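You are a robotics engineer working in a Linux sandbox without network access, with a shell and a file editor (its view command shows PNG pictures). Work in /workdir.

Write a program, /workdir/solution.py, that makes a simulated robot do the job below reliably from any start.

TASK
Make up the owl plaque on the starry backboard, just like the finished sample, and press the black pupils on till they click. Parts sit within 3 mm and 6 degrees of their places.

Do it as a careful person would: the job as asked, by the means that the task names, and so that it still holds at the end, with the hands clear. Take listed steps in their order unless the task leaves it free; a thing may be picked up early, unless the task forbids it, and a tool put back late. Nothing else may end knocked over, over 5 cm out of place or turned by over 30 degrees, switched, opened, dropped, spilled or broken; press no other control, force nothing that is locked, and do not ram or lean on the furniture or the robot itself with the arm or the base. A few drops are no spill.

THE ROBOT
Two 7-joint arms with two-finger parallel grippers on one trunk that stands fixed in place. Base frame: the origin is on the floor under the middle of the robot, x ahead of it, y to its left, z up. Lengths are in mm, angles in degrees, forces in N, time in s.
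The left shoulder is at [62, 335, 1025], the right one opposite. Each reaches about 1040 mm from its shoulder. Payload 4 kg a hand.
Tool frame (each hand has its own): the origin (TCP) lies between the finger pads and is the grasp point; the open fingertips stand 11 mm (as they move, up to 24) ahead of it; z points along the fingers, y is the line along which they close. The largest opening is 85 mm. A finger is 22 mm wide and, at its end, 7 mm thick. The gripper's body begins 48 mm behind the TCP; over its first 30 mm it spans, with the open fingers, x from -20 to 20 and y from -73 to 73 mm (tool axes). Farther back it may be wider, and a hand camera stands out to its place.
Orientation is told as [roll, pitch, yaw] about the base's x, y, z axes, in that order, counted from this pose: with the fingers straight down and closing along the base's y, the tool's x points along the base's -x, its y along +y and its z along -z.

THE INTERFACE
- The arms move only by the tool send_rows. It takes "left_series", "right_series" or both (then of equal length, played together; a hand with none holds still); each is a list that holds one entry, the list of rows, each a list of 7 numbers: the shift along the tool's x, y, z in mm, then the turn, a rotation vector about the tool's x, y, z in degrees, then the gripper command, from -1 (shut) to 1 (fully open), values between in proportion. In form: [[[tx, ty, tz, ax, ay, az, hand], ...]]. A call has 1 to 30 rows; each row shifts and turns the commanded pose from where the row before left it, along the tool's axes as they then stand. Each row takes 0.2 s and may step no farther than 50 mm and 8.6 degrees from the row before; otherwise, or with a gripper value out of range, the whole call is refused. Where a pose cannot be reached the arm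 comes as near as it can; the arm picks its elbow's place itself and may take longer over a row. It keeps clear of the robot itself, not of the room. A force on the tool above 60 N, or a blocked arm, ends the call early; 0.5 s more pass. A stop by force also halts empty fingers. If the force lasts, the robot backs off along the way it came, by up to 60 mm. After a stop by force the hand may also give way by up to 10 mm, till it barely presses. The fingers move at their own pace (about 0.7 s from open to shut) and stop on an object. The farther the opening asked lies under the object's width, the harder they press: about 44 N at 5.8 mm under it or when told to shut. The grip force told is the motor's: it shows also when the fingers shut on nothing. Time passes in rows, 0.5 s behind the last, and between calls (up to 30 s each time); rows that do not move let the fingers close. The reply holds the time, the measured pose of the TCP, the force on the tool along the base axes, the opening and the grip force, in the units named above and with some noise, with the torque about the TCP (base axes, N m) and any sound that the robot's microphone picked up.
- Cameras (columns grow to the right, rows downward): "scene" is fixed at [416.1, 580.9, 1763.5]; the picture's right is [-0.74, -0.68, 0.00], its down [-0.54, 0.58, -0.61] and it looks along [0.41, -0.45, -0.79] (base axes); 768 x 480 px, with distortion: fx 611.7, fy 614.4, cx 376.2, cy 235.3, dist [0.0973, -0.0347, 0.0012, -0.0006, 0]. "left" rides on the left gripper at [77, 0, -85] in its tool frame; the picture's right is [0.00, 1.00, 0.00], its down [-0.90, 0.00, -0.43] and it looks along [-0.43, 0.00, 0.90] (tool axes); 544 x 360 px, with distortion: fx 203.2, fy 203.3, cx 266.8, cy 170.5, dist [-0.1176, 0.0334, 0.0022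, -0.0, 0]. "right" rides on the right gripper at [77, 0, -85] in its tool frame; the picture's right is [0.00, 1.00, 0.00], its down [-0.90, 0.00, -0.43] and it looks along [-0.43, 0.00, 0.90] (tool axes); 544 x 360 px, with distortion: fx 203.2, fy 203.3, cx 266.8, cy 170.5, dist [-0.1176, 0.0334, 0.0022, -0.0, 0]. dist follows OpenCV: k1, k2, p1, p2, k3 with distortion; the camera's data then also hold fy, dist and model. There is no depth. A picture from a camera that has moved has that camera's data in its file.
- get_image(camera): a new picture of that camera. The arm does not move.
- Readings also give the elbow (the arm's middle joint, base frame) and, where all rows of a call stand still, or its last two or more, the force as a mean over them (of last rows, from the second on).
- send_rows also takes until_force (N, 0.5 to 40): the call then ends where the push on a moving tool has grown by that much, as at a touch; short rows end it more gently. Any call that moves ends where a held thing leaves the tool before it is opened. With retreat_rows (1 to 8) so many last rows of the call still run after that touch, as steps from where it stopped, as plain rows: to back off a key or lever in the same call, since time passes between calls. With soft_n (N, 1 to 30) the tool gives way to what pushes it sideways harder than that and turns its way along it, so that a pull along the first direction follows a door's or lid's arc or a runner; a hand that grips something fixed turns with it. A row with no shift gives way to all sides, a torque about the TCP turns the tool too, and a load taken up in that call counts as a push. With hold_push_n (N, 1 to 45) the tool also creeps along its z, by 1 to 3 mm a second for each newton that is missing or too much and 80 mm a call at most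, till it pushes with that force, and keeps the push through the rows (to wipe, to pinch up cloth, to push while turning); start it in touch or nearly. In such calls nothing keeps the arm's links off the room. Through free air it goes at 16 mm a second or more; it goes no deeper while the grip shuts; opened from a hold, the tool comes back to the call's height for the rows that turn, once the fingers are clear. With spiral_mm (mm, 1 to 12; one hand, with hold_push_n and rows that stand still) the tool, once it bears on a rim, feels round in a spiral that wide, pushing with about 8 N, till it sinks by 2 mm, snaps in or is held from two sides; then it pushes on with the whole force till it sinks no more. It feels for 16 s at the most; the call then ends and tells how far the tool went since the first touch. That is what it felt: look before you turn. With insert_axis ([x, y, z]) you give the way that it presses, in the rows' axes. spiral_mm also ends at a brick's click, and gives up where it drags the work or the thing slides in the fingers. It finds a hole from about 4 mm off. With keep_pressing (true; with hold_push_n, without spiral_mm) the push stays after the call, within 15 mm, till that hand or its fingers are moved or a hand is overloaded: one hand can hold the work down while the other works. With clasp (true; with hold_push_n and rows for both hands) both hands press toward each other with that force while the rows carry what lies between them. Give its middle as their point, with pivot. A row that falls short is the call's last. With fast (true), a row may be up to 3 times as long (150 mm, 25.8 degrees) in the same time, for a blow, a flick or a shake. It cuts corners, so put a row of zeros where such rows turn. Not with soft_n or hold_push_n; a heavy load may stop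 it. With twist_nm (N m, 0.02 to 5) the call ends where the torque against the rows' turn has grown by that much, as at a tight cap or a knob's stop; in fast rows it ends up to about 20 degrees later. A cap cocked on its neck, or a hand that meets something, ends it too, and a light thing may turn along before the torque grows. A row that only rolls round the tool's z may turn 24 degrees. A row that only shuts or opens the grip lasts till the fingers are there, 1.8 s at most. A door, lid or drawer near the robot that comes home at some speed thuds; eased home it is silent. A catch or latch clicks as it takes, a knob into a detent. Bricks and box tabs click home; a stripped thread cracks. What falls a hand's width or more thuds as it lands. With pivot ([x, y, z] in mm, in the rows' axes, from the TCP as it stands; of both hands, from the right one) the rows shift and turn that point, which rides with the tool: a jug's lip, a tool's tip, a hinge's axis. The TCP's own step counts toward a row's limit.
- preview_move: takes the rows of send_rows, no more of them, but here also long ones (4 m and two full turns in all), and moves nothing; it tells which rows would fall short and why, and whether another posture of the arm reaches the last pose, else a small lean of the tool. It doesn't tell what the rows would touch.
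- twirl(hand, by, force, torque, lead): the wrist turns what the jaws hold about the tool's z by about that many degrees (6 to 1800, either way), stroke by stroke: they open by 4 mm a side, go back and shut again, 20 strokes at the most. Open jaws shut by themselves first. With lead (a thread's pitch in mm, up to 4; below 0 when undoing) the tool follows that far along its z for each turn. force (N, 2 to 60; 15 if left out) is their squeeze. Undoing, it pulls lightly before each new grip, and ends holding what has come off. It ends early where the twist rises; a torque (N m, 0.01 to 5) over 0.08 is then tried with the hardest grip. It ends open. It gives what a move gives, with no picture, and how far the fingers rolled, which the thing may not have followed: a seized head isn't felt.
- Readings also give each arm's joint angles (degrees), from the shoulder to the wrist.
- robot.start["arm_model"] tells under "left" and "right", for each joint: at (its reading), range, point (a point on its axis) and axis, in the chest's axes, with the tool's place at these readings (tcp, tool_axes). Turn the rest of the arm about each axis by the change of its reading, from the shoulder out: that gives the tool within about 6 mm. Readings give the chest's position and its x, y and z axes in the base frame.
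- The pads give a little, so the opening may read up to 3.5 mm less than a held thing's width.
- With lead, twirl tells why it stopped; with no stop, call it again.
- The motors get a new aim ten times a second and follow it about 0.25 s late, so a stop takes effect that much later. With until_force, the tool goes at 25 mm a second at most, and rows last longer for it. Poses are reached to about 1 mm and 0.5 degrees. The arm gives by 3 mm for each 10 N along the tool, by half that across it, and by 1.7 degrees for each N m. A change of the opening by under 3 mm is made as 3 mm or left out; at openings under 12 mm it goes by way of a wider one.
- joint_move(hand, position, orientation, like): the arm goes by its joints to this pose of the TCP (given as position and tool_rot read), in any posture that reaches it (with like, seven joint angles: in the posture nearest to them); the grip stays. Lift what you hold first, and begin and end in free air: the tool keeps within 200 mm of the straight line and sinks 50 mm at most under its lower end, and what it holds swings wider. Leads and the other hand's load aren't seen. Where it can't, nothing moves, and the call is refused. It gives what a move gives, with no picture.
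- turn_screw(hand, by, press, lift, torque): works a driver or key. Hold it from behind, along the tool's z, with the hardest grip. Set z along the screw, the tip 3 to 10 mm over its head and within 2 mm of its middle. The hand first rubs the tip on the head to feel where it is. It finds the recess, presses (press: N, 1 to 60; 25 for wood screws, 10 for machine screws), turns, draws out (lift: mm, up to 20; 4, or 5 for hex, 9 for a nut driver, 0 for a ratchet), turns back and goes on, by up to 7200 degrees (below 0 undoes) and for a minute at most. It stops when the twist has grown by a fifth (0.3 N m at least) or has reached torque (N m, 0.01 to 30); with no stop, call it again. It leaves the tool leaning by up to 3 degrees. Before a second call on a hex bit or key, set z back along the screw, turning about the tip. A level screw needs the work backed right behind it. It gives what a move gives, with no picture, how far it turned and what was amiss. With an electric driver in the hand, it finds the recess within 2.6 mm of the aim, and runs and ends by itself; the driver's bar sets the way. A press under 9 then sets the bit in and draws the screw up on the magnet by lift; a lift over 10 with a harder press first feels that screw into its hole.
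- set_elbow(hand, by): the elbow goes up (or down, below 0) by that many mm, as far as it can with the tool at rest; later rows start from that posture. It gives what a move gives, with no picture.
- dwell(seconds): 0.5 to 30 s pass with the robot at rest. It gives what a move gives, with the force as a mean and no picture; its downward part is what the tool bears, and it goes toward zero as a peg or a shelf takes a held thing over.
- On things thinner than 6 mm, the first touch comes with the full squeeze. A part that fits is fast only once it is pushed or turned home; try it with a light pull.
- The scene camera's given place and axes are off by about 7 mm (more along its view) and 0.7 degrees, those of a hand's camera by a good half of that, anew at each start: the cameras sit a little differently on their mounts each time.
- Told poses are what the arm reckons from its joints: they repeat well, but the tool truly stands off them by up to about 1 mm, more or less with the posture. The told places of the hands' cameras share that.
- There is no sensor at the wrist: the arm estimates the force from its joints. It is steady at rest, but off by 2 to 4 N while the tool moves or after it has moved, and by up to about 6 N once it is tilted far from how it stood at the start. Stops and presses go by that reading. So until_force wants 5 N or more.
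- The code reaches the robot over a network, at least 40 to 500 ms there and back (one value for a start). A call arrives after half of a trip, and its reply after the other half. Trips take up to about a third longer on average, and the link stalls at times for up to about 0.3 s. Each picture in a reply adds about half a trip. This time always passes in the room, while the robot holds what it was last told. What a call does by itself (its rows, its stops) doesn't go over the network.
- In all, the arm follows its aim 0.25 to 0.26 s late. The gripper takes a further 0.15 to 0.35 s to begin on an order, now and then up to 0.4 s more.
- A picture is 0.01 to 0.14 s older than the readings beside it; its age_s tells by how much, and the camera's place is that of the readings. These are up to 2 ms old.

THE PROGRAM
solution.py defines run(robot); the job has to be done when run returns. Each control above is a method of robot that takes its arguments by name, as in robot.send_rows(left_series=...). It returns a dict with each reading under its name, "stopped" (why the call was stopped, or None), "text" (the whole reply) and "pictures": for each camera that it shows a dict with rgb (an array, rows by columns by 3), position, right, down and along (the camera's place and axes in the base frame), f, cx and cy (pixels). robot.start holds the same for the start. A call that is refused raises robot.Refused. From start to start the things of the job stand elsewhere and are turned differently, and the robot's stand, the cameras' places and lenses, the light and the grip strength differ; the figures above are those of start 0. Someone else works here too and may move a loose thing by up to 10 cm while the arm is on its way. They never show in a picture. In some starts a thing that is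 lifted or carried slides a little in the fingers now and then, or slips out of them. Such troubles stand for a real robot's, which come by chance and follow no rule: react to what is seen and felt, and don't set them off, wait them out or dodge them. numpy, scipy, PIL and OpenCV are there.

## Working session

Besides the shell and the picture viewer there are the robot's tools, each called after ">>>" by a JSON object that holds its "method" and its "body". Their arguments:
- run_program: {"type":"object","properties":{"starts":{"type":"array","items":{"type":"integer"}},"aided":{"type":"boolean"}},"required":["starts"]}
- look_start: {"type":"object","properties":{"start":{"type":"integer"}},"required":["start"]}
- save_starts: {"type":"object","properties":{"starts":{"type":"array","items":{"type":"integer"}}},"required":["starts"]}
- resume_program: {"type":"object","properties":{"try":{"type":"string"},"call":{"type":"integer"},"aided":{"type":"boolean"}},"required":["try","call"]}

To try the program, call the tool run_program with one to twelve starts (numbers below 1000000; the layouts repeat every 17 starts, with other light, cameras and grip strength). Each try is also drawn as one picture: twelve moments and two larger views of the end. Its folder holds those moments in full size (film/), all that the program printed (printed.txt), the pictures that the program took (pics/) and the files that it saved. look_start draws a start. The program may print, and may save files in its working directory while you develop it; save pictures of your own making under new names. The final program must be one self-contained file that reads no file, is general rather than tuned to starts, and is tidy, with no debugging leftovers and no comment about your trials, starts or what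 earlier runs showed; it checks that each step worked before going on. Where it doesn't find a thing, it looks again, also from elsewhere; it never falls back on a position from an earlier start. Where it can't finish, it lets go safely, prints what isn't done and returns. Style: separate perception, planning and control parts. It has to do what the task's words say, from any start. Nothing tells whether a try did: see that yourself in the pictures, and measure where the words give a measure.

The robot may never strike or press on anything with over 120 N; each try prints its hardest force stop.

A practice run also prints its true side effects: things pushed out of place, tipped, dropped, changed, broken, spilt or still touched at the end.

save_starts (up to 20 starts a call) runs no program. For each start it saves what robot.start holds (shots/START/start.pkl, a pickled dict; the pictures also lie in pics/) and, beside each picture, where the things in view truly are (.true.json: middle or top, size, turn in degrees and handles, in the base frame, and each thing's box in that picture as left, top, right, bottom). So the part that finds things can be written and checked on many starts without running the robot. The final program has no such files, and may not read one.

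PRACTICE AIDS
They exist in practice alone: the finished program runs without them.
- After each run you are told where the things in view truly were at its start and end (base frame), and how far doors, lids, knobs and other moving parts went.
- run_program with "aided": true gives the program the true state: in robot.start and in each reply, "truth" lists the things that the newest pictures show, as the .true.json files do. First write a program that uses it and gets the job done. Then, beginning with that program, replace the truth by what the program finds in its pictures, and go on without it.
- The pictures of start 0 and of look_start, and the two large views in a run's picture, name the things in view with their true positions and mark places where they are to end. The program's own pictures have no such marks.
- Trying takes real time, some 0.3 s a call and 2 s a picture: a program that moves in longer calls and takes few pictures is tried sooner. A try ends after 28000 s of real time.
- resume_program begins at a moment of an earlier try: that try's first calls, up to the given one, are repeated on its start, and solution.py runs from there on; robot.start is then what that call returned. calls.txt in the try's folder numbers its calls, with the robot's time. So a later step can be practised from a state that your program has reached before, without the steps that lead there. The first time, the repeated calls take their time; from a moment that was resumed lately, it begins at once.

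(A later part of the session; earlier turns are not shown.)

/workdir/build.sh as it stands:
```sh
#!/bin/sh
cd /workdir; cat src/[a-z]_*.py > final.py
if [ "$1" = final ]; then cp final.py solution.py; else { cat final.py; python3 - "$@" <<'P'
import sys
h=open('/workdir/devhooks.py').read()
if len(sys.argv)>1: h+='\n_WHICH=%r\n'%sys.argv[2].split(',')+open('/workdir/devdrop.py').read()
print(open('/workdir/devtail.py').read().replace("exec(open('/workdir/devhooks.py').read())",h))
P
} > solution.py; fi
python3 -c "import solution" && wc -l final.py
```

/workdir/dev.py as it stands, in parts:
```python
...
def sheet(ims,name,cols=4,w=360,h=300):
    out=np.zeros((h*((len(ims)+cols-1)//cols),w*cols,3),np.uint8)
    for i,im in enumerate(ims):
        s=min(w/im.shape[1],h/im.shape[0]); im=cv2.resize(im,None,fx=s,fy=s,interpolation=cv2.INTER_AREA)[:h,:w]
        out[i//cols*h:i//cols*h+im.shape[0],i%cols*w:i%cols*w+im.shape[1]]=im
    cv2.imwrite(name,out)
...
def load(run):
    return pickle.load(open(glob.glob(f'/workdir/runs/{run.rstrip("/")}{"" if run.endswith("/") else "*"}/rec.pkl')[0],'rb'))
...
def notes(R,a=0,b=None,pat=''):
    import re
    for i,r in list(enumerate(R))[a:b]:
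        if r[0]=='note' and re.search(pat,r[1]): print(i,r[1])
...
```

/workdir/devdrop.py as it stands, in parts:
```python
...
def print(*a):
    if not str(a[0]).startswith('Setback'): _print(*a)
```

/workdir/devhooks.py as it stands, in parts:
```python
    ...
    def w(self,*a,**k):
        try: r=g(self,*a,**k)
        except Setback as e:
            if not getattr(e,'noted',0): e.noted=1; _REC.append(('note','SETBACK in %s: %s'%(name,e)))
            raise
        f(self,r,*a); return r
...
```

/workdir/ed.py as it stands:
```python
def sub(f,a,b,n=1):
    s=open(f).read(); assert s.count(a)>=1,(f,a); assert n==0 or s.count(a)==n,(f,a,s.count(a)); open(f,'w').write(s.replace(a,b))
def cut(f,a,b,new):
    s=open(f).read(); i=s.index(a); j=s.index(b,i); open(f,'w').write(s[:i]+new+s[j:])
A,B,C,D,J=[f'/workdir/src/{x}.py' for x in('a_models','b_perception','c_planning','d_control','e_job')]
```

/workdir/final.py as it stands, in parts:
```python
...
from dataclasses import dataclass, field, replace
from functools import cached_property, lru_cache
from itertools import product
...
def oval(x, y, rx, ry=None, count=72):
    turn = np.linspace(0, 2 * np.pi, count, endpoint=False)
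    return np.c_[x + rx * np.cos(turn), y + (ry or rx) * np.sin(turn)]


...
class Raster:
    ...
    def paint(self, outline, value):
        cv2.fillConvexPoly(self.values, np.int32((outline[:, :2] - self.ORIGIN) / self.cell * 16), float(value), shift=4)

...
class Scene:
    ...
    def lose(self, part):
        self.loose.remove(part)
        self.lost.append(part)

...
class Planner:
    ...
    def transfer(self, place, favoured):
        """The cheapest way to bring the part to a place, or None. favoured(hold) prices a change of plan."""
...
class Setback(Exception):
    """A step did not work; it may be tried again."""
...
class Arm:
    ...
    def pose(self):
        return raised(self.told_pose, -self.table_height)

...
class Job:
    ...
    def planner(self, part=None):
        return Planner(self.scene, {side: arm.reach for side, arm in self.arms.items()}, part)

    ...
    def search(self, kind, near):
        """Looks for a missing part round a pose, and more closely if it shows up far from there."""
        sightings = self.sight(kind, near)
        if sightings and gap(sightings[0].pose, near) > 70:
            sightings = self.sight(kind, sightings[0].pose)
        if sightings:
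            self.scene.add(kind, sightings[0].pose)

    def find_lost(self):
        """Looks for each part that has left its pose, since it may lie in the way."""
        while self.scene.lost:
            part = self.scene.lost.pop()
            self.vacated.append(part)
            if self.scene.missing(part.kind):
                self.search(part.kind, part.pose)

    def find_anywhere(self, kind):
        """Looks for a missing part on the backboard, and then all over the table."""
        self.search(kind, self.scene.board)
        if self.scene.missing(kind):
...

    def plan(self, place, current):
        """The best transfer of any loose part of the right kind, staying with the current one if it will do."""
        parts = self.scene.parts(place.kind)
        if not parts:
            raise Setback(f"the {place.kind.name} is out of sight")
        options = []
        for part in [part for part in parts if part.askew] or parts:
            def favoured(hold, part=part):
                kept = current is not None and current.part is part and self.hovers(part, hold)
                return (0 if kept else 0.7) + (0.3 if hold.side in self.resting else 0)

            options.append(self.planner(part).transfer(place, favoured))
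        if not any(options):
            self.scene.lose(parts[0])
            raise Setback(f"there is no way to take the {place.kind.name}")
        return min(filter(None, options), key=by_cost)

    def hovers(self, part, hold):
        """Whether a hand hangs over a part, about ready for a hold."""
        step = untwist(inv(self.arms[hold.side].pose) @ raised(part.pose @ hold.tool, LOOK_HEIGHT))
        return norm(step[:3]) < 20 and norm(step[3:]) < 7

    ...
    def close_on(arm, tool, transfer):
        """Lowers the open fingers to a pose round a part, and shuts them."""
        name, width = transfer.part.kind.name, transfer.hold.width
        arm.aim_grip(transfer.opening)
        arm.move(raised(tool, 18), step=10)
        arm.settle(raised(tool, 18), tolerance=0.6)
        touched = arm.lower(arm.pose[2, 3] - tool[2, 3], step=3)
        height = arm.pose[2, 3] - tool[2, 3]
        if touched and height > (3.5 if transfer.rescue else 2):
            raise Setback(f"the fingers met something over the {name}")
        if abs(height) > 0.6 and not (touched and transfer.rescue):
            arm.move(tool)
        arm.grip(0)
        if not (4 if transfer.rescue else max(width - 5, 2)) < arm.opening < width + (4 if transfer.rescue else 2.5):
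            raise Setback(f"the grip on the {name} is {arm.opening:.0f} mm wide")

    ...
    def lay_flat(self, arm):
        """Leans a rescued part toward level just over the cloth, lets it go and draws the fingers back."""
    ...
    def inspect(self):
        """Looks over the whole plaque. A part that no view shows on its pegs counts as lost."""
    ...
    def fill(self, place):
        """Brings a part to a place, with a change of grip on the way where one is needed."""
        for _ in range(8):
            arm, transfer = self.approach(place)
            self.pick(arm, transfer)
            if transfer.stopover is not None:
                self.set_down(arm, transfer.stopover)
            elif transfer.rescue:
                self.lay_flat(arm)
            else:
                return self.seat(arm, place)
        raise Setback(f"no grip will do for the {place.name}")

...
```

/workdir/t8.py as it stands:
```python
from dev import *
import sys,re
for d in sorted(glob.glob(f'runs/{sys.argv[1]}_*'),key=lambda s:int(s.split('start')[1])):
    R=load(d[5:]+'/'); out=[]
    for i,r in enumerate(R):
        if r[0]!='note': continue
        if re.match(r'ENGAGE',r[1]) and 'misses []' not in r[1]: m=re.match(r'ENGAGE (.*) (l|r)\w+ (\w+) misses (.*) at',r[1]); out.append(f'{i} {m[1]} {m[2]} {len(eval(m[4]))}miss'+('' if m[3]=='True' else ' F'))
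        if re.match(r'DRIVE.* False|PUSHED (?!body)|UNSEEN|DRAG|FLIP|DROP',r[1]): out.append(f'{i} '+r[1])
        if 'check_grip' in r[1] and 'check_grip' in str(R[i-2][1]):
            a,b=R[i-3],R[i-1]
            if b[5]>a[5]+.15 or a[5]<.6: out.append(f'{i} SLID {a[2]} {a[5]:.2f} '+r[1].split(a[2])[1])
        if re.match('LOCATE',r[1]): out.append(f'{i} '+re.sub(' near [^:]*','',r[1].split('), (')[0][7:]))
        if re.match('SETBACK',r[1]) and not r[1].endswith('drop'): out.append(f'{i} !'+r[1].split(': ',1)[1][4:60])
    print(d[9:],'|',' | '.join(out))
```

```bash
cd /workdir && python3 t8.py 019 | cut -c1-5000
```

```text
start4 | 287 DROP heart | 300 heart: [([623.7, 54.6, 17.6, -89.6], 14, 0.94 | 326 heart: [([634.1, 151.3, -0.8, -45.6], 0, 1.0 | 327 FLIP done | 373 DROP beak | 386 beak: [([631.1, -140.0, -0.1, 23.5], 0, 0.97 | 429 DROP left eye disc | 442 eye disc: [([629.0, 82.6, 5.1, -0.1], 17, 0.86 | 469 eye disc: [([562.5, 128.1, -1.2, -0.2], 0, 1.0 | 470 FLIP done | 518 DROP right eye disc | 529 eye disc: [([640.4, -288.9, -0.5, -0.1], 0, 0.99 | 581 DROP left pupil | 594 pupil: [([692.4, 86.7, 7.5, -83.7], 79, 0.97 | 603 pupil: [([692.4, 86.6, 7.1, -96.7], 81, 0.94 | 627 pupil: [([628.3, 126.3, -0.3, 4.0], 0, 0.99 | 628 FLIP done | 669 DROP right pupil | 682 pupil: [([683.9, 22.8, 22.3, 137.3], 87, 0.84 | 692 !grip on the pupil is 18 mm wide | 704 pupil: [([686.4, 29.5, 17.6, 9.3], 0, 0.79 | 729 pupil: [([538.5, 103.9, -0.4, 4.8], 0, 0.99 | 730 FLIP done
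start7 | 292 DROP heart | 306 heart: [([461.6, 170.7, 12.3, -67.8], 26, 0.98 | 331 heart: [([537.2, 246.8, -0.7, 4.7], 0, 1.0 | 332 FLIP done | 377 DROP beak | 390 beak: [([553.7, -34.5, -0.1, -144.4], 0, 1.0 | 420 beak r 1miss | 443 DROP left eye disc | 456 eye disc: [([627.1, 108.4, 6.4, 0.9], 22, 1.0 | 482 eye disc: [([537.7, -64.2, -0.9, 1.2], 0, 1.0 | 483 FLIP done | 526 DROP right eye disc | 539 eye disc: [([564.7, 31.8, 17.0, 0.6], 27, 0.93 | 565 eye disc: [([538.7, -63.8, -0.6, -0.0], 0, 0.98 | 566 FLIP done | 610 DROP left pupil | 623 pupil: [([563.1, 161.9, 8.9, -131.8], 90, 0.91 | 647 pupil: [([541.7, 227.7, -0.1, -15.1], 0, 0.99 | 648 FLIP done | 693 DROP right pupil | 706 pupil: [([561.0, -47.2, -0.2, -18.5], 0, 0.94 | 715 pupil: [([560.6, -47.1, -0.9, -13.4], 0, 0.95
start9 | 241 body l 1miss | 310 DROP heart | 323 heart: [([662.0, 1.3, 11.8, -56.5], 27, 0.99 | 332 heart: [([662.0, 1.1, 11.2, -57.0], 28, 0.9 | 357 heart: [([609.6, 78.4, -0.7, -2.1], 0, 1.0 | 358 FLIP done | 403 DROP beak | 416 beak: [([661.0, -166.9, -0.3, -136.0], 0, 1.0 | 425 beak: [([661.5, -166.8, -0.3, -135.4], 0, 1.0 | 469 DROP left eye disc | 482 eye disc: [([746.8, -69.4, 26.2, 6.7], 28, 0.99 | 506 eye disc: [] | 507 FLIP done | 545 eye disc: [([795.0, -51.8, 14.4, -0.4], 20, 1.0 | 554 eye disc: [([794.7, -51.6, 14.7, 1.9], 20, 1.0 | 578 eye disc: [([588.9, 56.0, 20.2, 25.0], 157, 0.99 | 579 FLIP done | 603 eye disc: [([584.4, 55.8, 20.0, -2.1], 159, 1.0 | 604 FLIP done | 628 eye disc: [([586.8, 60.1, 7.7, -3.3], 28, 0.87 | 629 FLIP done | 654 eye disc: [] | 655 FLIP done | 656 !eye disc is out of sight | 665 eye disc: [([590.1, 52.9, 12.3, -71.5], 109, 0.71 | 674 eye disc: [([589.2, 53.8, 20.1, -52.2], 154, 0.95 | 700 eye disc: [([586.7, 54.7, 19.5, -61.4], 160, 0.99 | 701 FLIP done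 | 725 eye disc: [([587.3, 58.1, 8.8, -47.4], 13, 0.84 | 726 FLIP done | 750 eye disc: [([588.3, 53.9, 20.0, -67.0], 160, 0.98 | 751 FLIP done | 775 eye disc: [([588.1, 53.4, 19.8, -39.0], 158, 0.97 | 776 FLIP done | 801 eye disc: [([589.5, 55.8, 19.6, -40.0], 157, 1.0 | 802 FLIP done | 826 eye disc: [([588.2, 50.5, 20.7, -50.4], 153, 0.87 | 827 FLIP done | 852 eye disc: [([588.4, 59.2, 7.6, -0.2], 29, 0.86 | 853 FLIP done | 877 eye disc: [([588.3, 54.7, 19.4, -59.9], 160, 1.0 | 878 FLIP done | 879 !rip will do for the right eye disc | 903 eye disc: [([587.8, 52.9, 20.1, -33.9], 155, 0.98 | 904 FLIP done | 929 eye disc: [([587.4, 55.9, 8.6, 0.9], 30, 0.85 | 930 FLIP done | 954 eye disc: [([588.4, 56.0, 7.8, -0.4], 29, 0.81 | 955 FLIP done | 980 eye disc: [([586.5, 56.3, 6.9, 1.5], 25, 0.89 | 981 FLIP done | 1005 eye disc: [([586.5, 55.8, 7.7, 2.0], 26, 0.85 | 1006 FLIP done | 1030 eye disc: [([586.9, 55.5, 6.4, 1.9], 25, 0.87 | 1031 FLIP done | 1055 eye disc: [([586.2, 56.4, 5.6, 1.6], 23, 0.9 | 1056 FLIP done | 1084 eye disc: [([586.7, 54.5, 6.7, 2.0], 25, 0.89 | 1085 FLIP done | 1086 !rip will do for the right eye disc | 1110 eye disc: [([586.5, 55.5, 6.6, 2.2], 23, 0.93 | 1111 FLIP done | 1136 eye disc: [([587.0, 55.8, 6.0, 1.6], 22, 0.93 | 1137 FLIP done | 1161 eye disc: [([586.4, 54.7, 5.7, 2.2], 22, 0.94 | 1162 FLIP done | 1187 eye disc: [([586.1, 55.4, 5.3, 1.1], 22, 0.92 | 1188 FLIP done | 1212 eye disc: [([587.7, 54.1, 5.5, 1.5], 23, 0.89 | 1213 FLIP done | 1239 eye disc: [([587.5, 54.9, 5.8, 1.7], 24, 0.88 | 1240 FLIP done | 1267 eye disc: [([585.0, 55.0, 4.3, 1.2], 21, 0.93 | 1268 FLIP done | 1296 eye disc: [([587.3, 54.2, 5.0, 1.8], 23, 0.85 | 1297 FLIP done | 1298 !rip will do for the right eye disc | 1322 eye disc: [([587.2, 55.3, 4.7, 1.4], 21, 0.92 | 1323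 FLIP done | 1347 eye disc: [([586.4, 54.6, 4.5, 0.0], 21, 0.92 | 1348 FLIP done | 1372 eye disc: [([586.5, 53.8, 5.6, 0.9], 21, 0.92 | 1373 FLIP done | 1400 eye disc: [([586.9, 55.3, 4.2, 0.8], 19, 0.9 | 1401 FLIP done | 1425 eye disc: [([587.6, 55.8, 0.4, -0.6], 0, 0.82 | 1426 FLIP done | 1436 !grip on the eye disc is 25 mm wide | 1448 eye disc: [([596.8, 60.1, 18.4, -84.1], 90, 0.91 | 1473 eye disc: [([586.8, 56.0, 3.8, 0.7], 0, 0.94 | 1474 FLIP done | 1502 eye disc: [([590.5, 52.7, 20.5, -49.8], 155, 0.94 | 1503 FLIP done | 1527 eye disc: [([587.0, 61.6, 6.1, 0.7], 23, 0.91 | 1528 FLIP done | 1555 eye disc: [([589.2, 54.9, 19.2, -44.8], 157, 1.0 | 1556 FLIP done | 1584 eye disc: [([587.6, 56.1, 8.4, -0.4], 30, 0.87 | 1585 FLIP done | 1611 eye disc: [([586.4, 56.1, 6.9, 3.6], 27, 0.93 | 1612 FLIP done | 1637 eye disc: [([588.8, 56.3, 19.9, 46.8], 159, 1.0 | 1638 FLIP done | 1663 eye disc: [([586.6, 56.5, 7.2, 2.6], 28, 0.94 | 1664 FLIP done | 1665 !rip will do for the right eye disc | 1689 eye disc: [([585.7, 56.2, 7.7, -0.5], 27, 0.96 | 1690 FLIP done | 1714 eye disc: [([586.8, 55.9, 6.6, 2.9], 26, 0.96 | 1715 FLIP done | 1741 eye disc: [([586.1, 55.7, 7.3, 2.2], 27, 0.94 | 1742 FLIP done | 1767 eye disc: [([587.2, 56.0, 7.3, 5.1], 27, 0.96 | 1768 FLIP done | 1792 eye disc: [([587.2, 56.0, 6.8, 3.4], 26, 0.95 | 1793 FLIP done | 1820 eye disc: [([587.0, 55.9, 6.9, 3.5], 25, 0.98 | 1821 FLIP done | 1845 eye disc: [([587.4, 57.6, 7.6, 3.4], 27, 0.95 | 1846 FLIP done | 1872 eye disc: [([587.6, 56.0, 7.0, 2.9], 25, 0.96 | 1873 FLIP done | 1874 !rip will do for the right eye disc | 1899 eye disc: [([587.0, 56.7, 6.6, 3.4], 26, 0.95 | 1900 FLIP done | 1924 eye disc: [([587.4, 57.6, 7.0, 2.6], 25, 0.93 | 1925 FLIP done | 1950 eye disc: [([586.7, 56.8, 7.3, 2.9], 27, 0.94 | 1951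 FLIP done | 1976 eye disc: [([587.2, 56.3, 7.1, 2.8], 25, 0.97 | 1977 FLIP done | 2001 eye disc: [([586.7, 56.2, 6.9, 1.2], 25, 0.96 | 2002 FLIP done | 2026 eye disc: [([586.8, 57.3, 6.6, 2.5], 26, 0.96 | 2027 FLIP done | 2051 eye disc: [([586.9, 56.5, 5.8, 2.5], 24, 0.96 | 2052 FLIP done | 2076 eye disc: [([588.4, 56.8, 7.1, 3.7], 27, 0.95 | 2077 FLIP done | 2078 !rip will do for 
start13 | 100 !wing slipped out of the fingers | 110 wing: [([664.9, -252.7, -0.3, -170.6], 0, 1.0 | 301 DROP heart | 314 heart: [([564.1, 50.0, 22.1, 168.3], 17, 0.99 | 338 heart: [([539.5, 200.4, -0.5, 164.2], 0, 1.0 | 339 FLIP done | 386 DROP beak | 399 beak: [([494.5, -99.3, 0.1, 165.2], 0, 1.0 | 439 DROP left eye disc | 452 eye disc: [([558.7, 32.3, 24.0, 5.5], 41, 0.96 | 477 eye disc: [([538.5, -135.1, -0.8, 0.3], 0, 1.0 | 478 FLIP done | 521 DROP right eye disc | 534 eye disc: [([529.9, -93.0, -0.1, 0.5], 0, 1.0 | 543 eye disc: [([529.4, -93.2, -0.8, 1.6], 0, 1.0 | 579 !pupil is not where it was seen | 586 pupil: [([507.6, 496.8, -0.6, -18.6], 0, 0.99 | 597 DROP left pupil | 610 pupil: [([556.8, 14.1, 16.9, -11.8], 0, 0.78 | 611 !e is no way to take the pupil | 619 pupil: [([481.0, -307.6, -0.3, 13.2], 0, 0.95 | 620 !e is no way to take the pupil | 629 pupil: [([555.9, 15.6, 18.9, -4.2], 5, 0.74 | 636 !e is no way to take the pupil | 644 pupil: [([481.1, -307.6, -0.4, 7.4], 0, 0.97 | 645 !e is no way to take the pupil | 654 pupil: [([556.2, 15.0, 17.7, 8.2], 5, 0.74 | 655 !e is no way to take the pupil | 662 pupil: [([481.1, -307.7, -0.7, -0.2], 0, 0.94 | 663 !e is no way to take the pupil | 672 pupil: [([555.9, 15.5, 18.3, -6.0], 5, 0.71 | 673 !e is no way to take the pupil | 680 pupil: [([481.1, -307.7, -0.6, -2.8], 0, 0.97 | 681 !e is no way to take the pupil | 690 pupil: [([556.1,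 15.5, 17.8, 20.2], 4, 0.74 | 691 !e is no way to take the pupil | 698 pupil: [([481.0, -307.6, -0.8, 3.1], 0, 0.94 | 699 !e is no way to take the pupil | 708 pupil: [([556.9, 15.4, 17.6, 4.5], 0, 0.72 | 709 !e is no way to take the pupil | 716 pupil: [([481.1, -307.7, -0.3, 26.4], 0, 0.94 | 717 !e is no way to take the pupil | 726 pupil: [([556.3, 15.2, 16.8, 15.0], 4, 0.73 | 727 !e is no way to take the pupil | 734 pupil: [([481.0, -307.7, -0.2, 13.0], 0, 0.94 | 735 !e is no way to take the pupil
```

```bash
cd /workdir && python3 - <<'P'
from dev import *
R=load('019_start9/')
notes(R,425,560,'^(?!  fit track)')
ims=[]
for i,r in enumerate(R):
    if r[0]=='shot' and (440<i<585): 
        im=r[2][0]['rgb'][:,:,::-1].copy(); cv2.putText(im,'%d %s'%(i,r[3]['by'][1]),(4,24),0,.8,(255,255,255),2); ims.append(im)
print(len(ims))
sheet([im[20:300,90:450] for im in ims[:20]],'v/a.png',cols=5,w=320,h=250)
P
```

```text
425 LOCATE beak near [661.0, -166.9, -0.3, -136.0]: [([661.5, -166.8, -0.3, -135.4], 0, 1.0), ([661.5, -166.8, -0.2, -135.5], 0, 1.0)]
426 PLAN beak right at [661.5, -166.8, 0.0, -135.4] w16 head/tilt [-74.0, 16.0] cost 2.1 stop None
429 PLAN beak right at [661.5, -166.8, 0.0, -136.6] w16 head/tilt [-75.0, 16.0] cost 1.5 stop None
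436   fit see_grip beak 0.80 d=[-0.1, -0.14, 0.08, 0.01, 0.0, 1.56]
440   fit check_grip beak 0.90 d=[-0.03, -0.03, -0.14, -0.02, -0.28, 0.17]
442   fit check_grip beak 0.90 d=[0.66, -0.02, -1.32, 0.09, -1.74, -0.42]
450 ENGAGE beak right True misses [] at [0.1, -0.5, -0.1] rel 0.0
451 DRIVE beak True at [0.1, -0.5, -0.1] 
458 SEATED beak 1.9
459 PLAN left eye disc right at [637.4, -333.4, 0.0, 0.2] w38 head/tilt [-60.0, 16.0] cost 2.0 stop None
462 PLAN left eye disc right at [637.8, -332.9, 0.0, 0.0] w38 head/tilt [-60.0, 16.0] cost 1.3 stop None
468   fit see_grip eye disc 0.95 d=[-0.41, -0.21, 0.04, 0.01, -0.0, -0.24]
469 DROP left eye disc
470 SETBACK in seat: drop
482 LOCATE eye disc near [759.5, -42.8, 0.0, 76.9]: [([746.8, -69.4, 26.2, 6.7], 28, 0.99), ([746.8, -69.4, 26.3, 9.9], 28, 0.99)]
483 PLAN left eye disc right at [746.8, -69.4, 26.2, 6.7] w39 head/tilt [0.0, 16.0] cost 4.3 stop RESCUE
487   fit notice eye disc 0.94 d=[-0.39, 0.35, -0.05, 0.07, 0.02, -0.18]
488 PLAN left eye disc right at [746.4, -69.0, 26.2, 6.6] w39 head/tilt [0.0, 16.0] cost 3.6 stop RESCUE
506 LOCATE eye disc near [584.9, 57.2, 16.6, 0.3]: []
507 FLIP done
508 PLAN left eye disc right at [652.8, 197.2, 0.0, -0.1] w38 head/tilt [45.0, 16.0] cost 2.9 stop None
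511 PLAN left eye disc right at [652.2, 196.7, 0.0, -0.0] w38 head/tilt [45.0, 16.0] cost 2.1 stop None
517   fit see_grip eye disc 1.00 d=[-1.1, -0.37, 0.14, -0.01, 0.0, -0.4]
521   fit check_grip eye disc 0.77 d=[-0.06, -0.09, -0.1, 0.01, -0.33, 0.08]
523   fit check_grip eye disc 0.79 d=[-0.34, -0.1, 0.19, 0.03, -1.18, 0.17]
528 ENGAGE left eye disc right True misses [] at [-0.2, -0.4, -0.3] rel 0.0
529 DRIVE left eye disc True at [-0.2, -0.4, -0.3] 
536 SEATED left eye disc 1.9
545 LOCATE eye disc near [712.3, -71.0, -0.0, -89.0]: [([795.0, -51.8, 14.4, -0.4], 20, 1.0), ([795.0, -51.8, 14.3, 0.0], 20, 1.0)]
554 LOCATE eye disc near [795.0, -51.8, 14.4, -0.4]: [([794.7, -51.6, 14.7, 1.9], 20, 1.0), ([794.7, -51.6, 14.7, 2.1], 20, 1.0)]
555 PLAN right eye disc right at [794.7, -51.6, 14.7, 1.9] w38 head/tilt [0.0, 16.0] cost 7.2 stop RESCUE
559   fit notice eye disc 1.00 d=[-0.6, 0.06, -0.08, 0.01, 0.01, -0.02]
25
```

View /workdir/v/a.png

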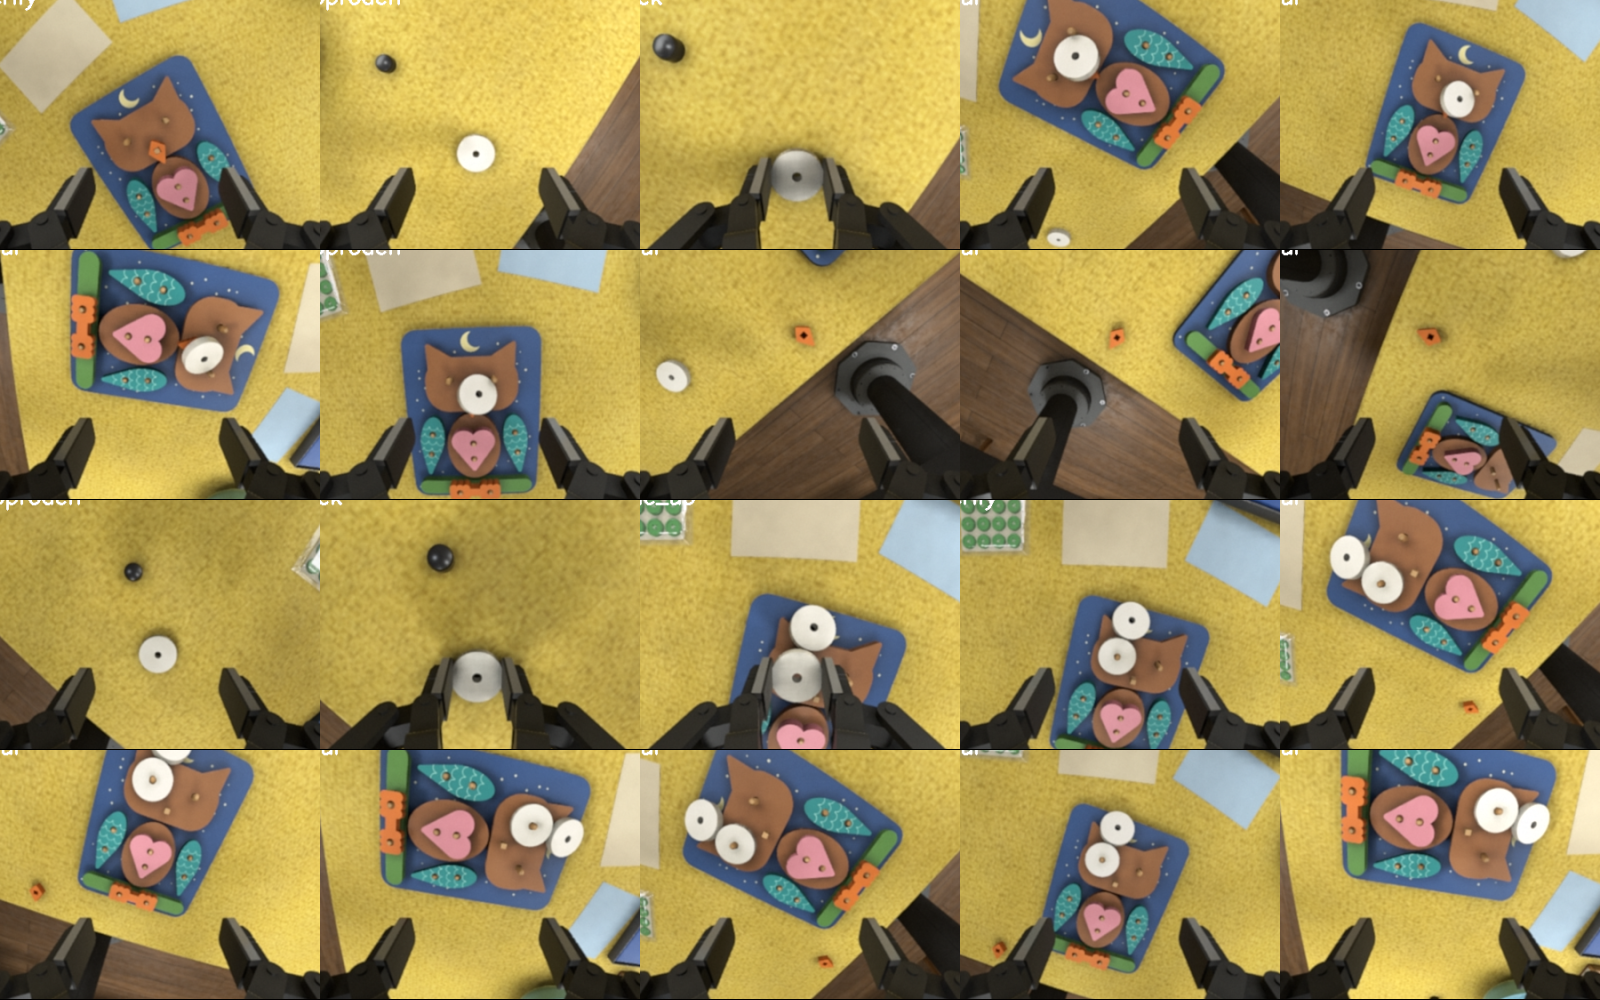

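```bash
cd /workdir && python3 - <<'P'
from dev import *
import re
for d in sorted(glob.glob('runs/01[6-9]_*')):
    try: R=load(d[5:]+'/')
    except Exception as e: continue
    plan=None; out=[]; cmd=None
    for i,r in enumerate(R):
        if r[0]=='note' and r[1].startswith('PLAN'):
            plan=re.match(r'PLAN (.*) (?:left|right) at .* w(\d+) ',r[1]).groups() if 'RESCUE' in r[1] else None; st=0
        if plan and r[0]=='move':
            if r[4].get('until_force'): st=1
            elif st==1 and r[5][r[1]+'_grip_force']>20:
                out.append((plan[0].split()[-1][:3],int(plan[1]),round(r[5][r[1]+'_grip_width']))); plan=None
    print(d,sorted(Counter(out).items()))
P
```

```text
runs/018_start13 [(('dis', 38, 35), 1), (('dis', 38, 38), 1), (('pup', 18, 18), 2)]
runs/018_start16 [(('bea', 17, 16), 1), (('dis', 38, 35), 1), (('dis', 38, 38), 1), (('hea', 48, 48), 1), (('pup', 18, 18), 1)]
runs/018_start4 [(('bea', 9, 9), 3), (('bea', 10, 9), 19), (('bea', 12, 9), 1), (('bea', 17, 16), 2), (('bea', 27, 26), 26), (('dis', 38, 37), 1), (('dis', 38, 38), 1), (('hea', 47, 47), 1)]
runs/018_start9 [(('bod', 58, 58), 1), (('dis', 38, 37), 1), (('dis', 38, 38), 1)]
runs/019_start13 [(('dis', 38, 38), 1), (('hea', 47, 47), 1)]
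runs/019_start4 [(('dis', 38, 35), 1), (('hea', 42, 40), 1), (('pup', 12, 18), 1), (('pup', 18, 18), 2)]
runs/019_start7 [(('dis', 38, 37), 1), (('dis', 38, 38), 1), (('hea', 49, 48), 1), (('pup', 20, 19), 1)]
runs/019_start9 [(('dis', 38, 35), 20), (('dis', 38, 36), 4), (('dis', 38, 37), 11), (('dis', 38, 38), 22), (('dis', 39, 18), 1), (('hea', 42, 41), 1), (('pup', 18, 18), 1)]
```

```bash
cd /workdir && python3 - <<'P'
from ed import *
sub(J,'''        if not (4 if transfer.rescue else max(width - 5, 2)) < arm.opening < width + (4 if transfer.rescue else 2.5):
''','''        if not max(width - 5, 2) < arm.opening < width + (7 if transfer.rescue else 2.5):
''')
sub(J,'''        self.search(part.kind, part.pose)

    def line_up''','''        self.search(part.kind, part.pose)
        if any(other.askew for other in self.scene.parts(part.kind)):
            self.scene.bare.paint(oval(*part.pose[:2, 3], part.kind.radius), 0)

    def line_up''')
sub(J,'''                self.lay_flat(arm)
''','''                self.lay_flat(arm)
                self.inspect()
''')
cut(J,'    def plan(self, place, current):','    def hovers(','''    def plan(self, place, current):
        """The best transfer of a loose part of the right kind: first one that lies askew, as it may be in the way."""
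        def favoured(part, hold):
            kept = current is not None and current.part is part and self.hovers(part, hold)
            return (0 if kept else 0.7) + (0.3 if hold.side in self.resting else 0)

        parts = self.scene.parts(place.kind)
        options = [self.planner(part).transfer(place, partial(favoured, part)) for part in parts]
        if not any(options):
            for part in parts:
                self.scene.lose(part)
            raise Setback(f"there is no {place.kind.name} that can be taken")
        return min(filter(None, options), key=lambda transfer: (not transfer.part.askew, transfer.cost))

''')
sub(A,'from functools import cached_property, lru_cache','from functools import cached_property, lru_cache, partial')
P
./build.sh && python3 mock.py 5 slip1,move2,slide4,onboard6,board9,onboard11 | tail -20
```

```text
2067 final.py
13 things
  MOCK drop wing [587.  368.6   8.1] -158 lean 15
Setback: the wing slipped out of the fingers.
  MOCK move wing
Setback: the grip on the wing is 5 mm wide.
  MOCK slide wing
  MOCK board
  MOCK drop beak [580.    2.3  16. ] -60 lean 32
Setback: the beak slipped out of the fingers.
The owl plaque is complete.
cpu 41 s, sim 392 s, 99 pictures
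```

```bash
cd /workdir && ls runs/019_start4 runs/019_start4/film | head -40; du -sh runs; df -h /workdir | tail -1; tail -3 runs/019_start4/calls.txt | cut -c1-300
```

```text
runs/019_start4:
calls.txt
film
film.png
pics
printed.txt
rec.pkl
solution.py

runs/019_start4/film:
00_0s.png
01_26s.png
02_71s.png
03_101s.png
04_172s.png
05_213s.png
06_303s.png
07_386s.png
08_538s.png
09_670s.png
10_873s.png
11_926s.png
4.7G	runs
/dev/vda        252G  6.3G   75G   8% /
487 921.4 s send_rows
488 921.5 s get_image
489 926.3 s send_rows
```

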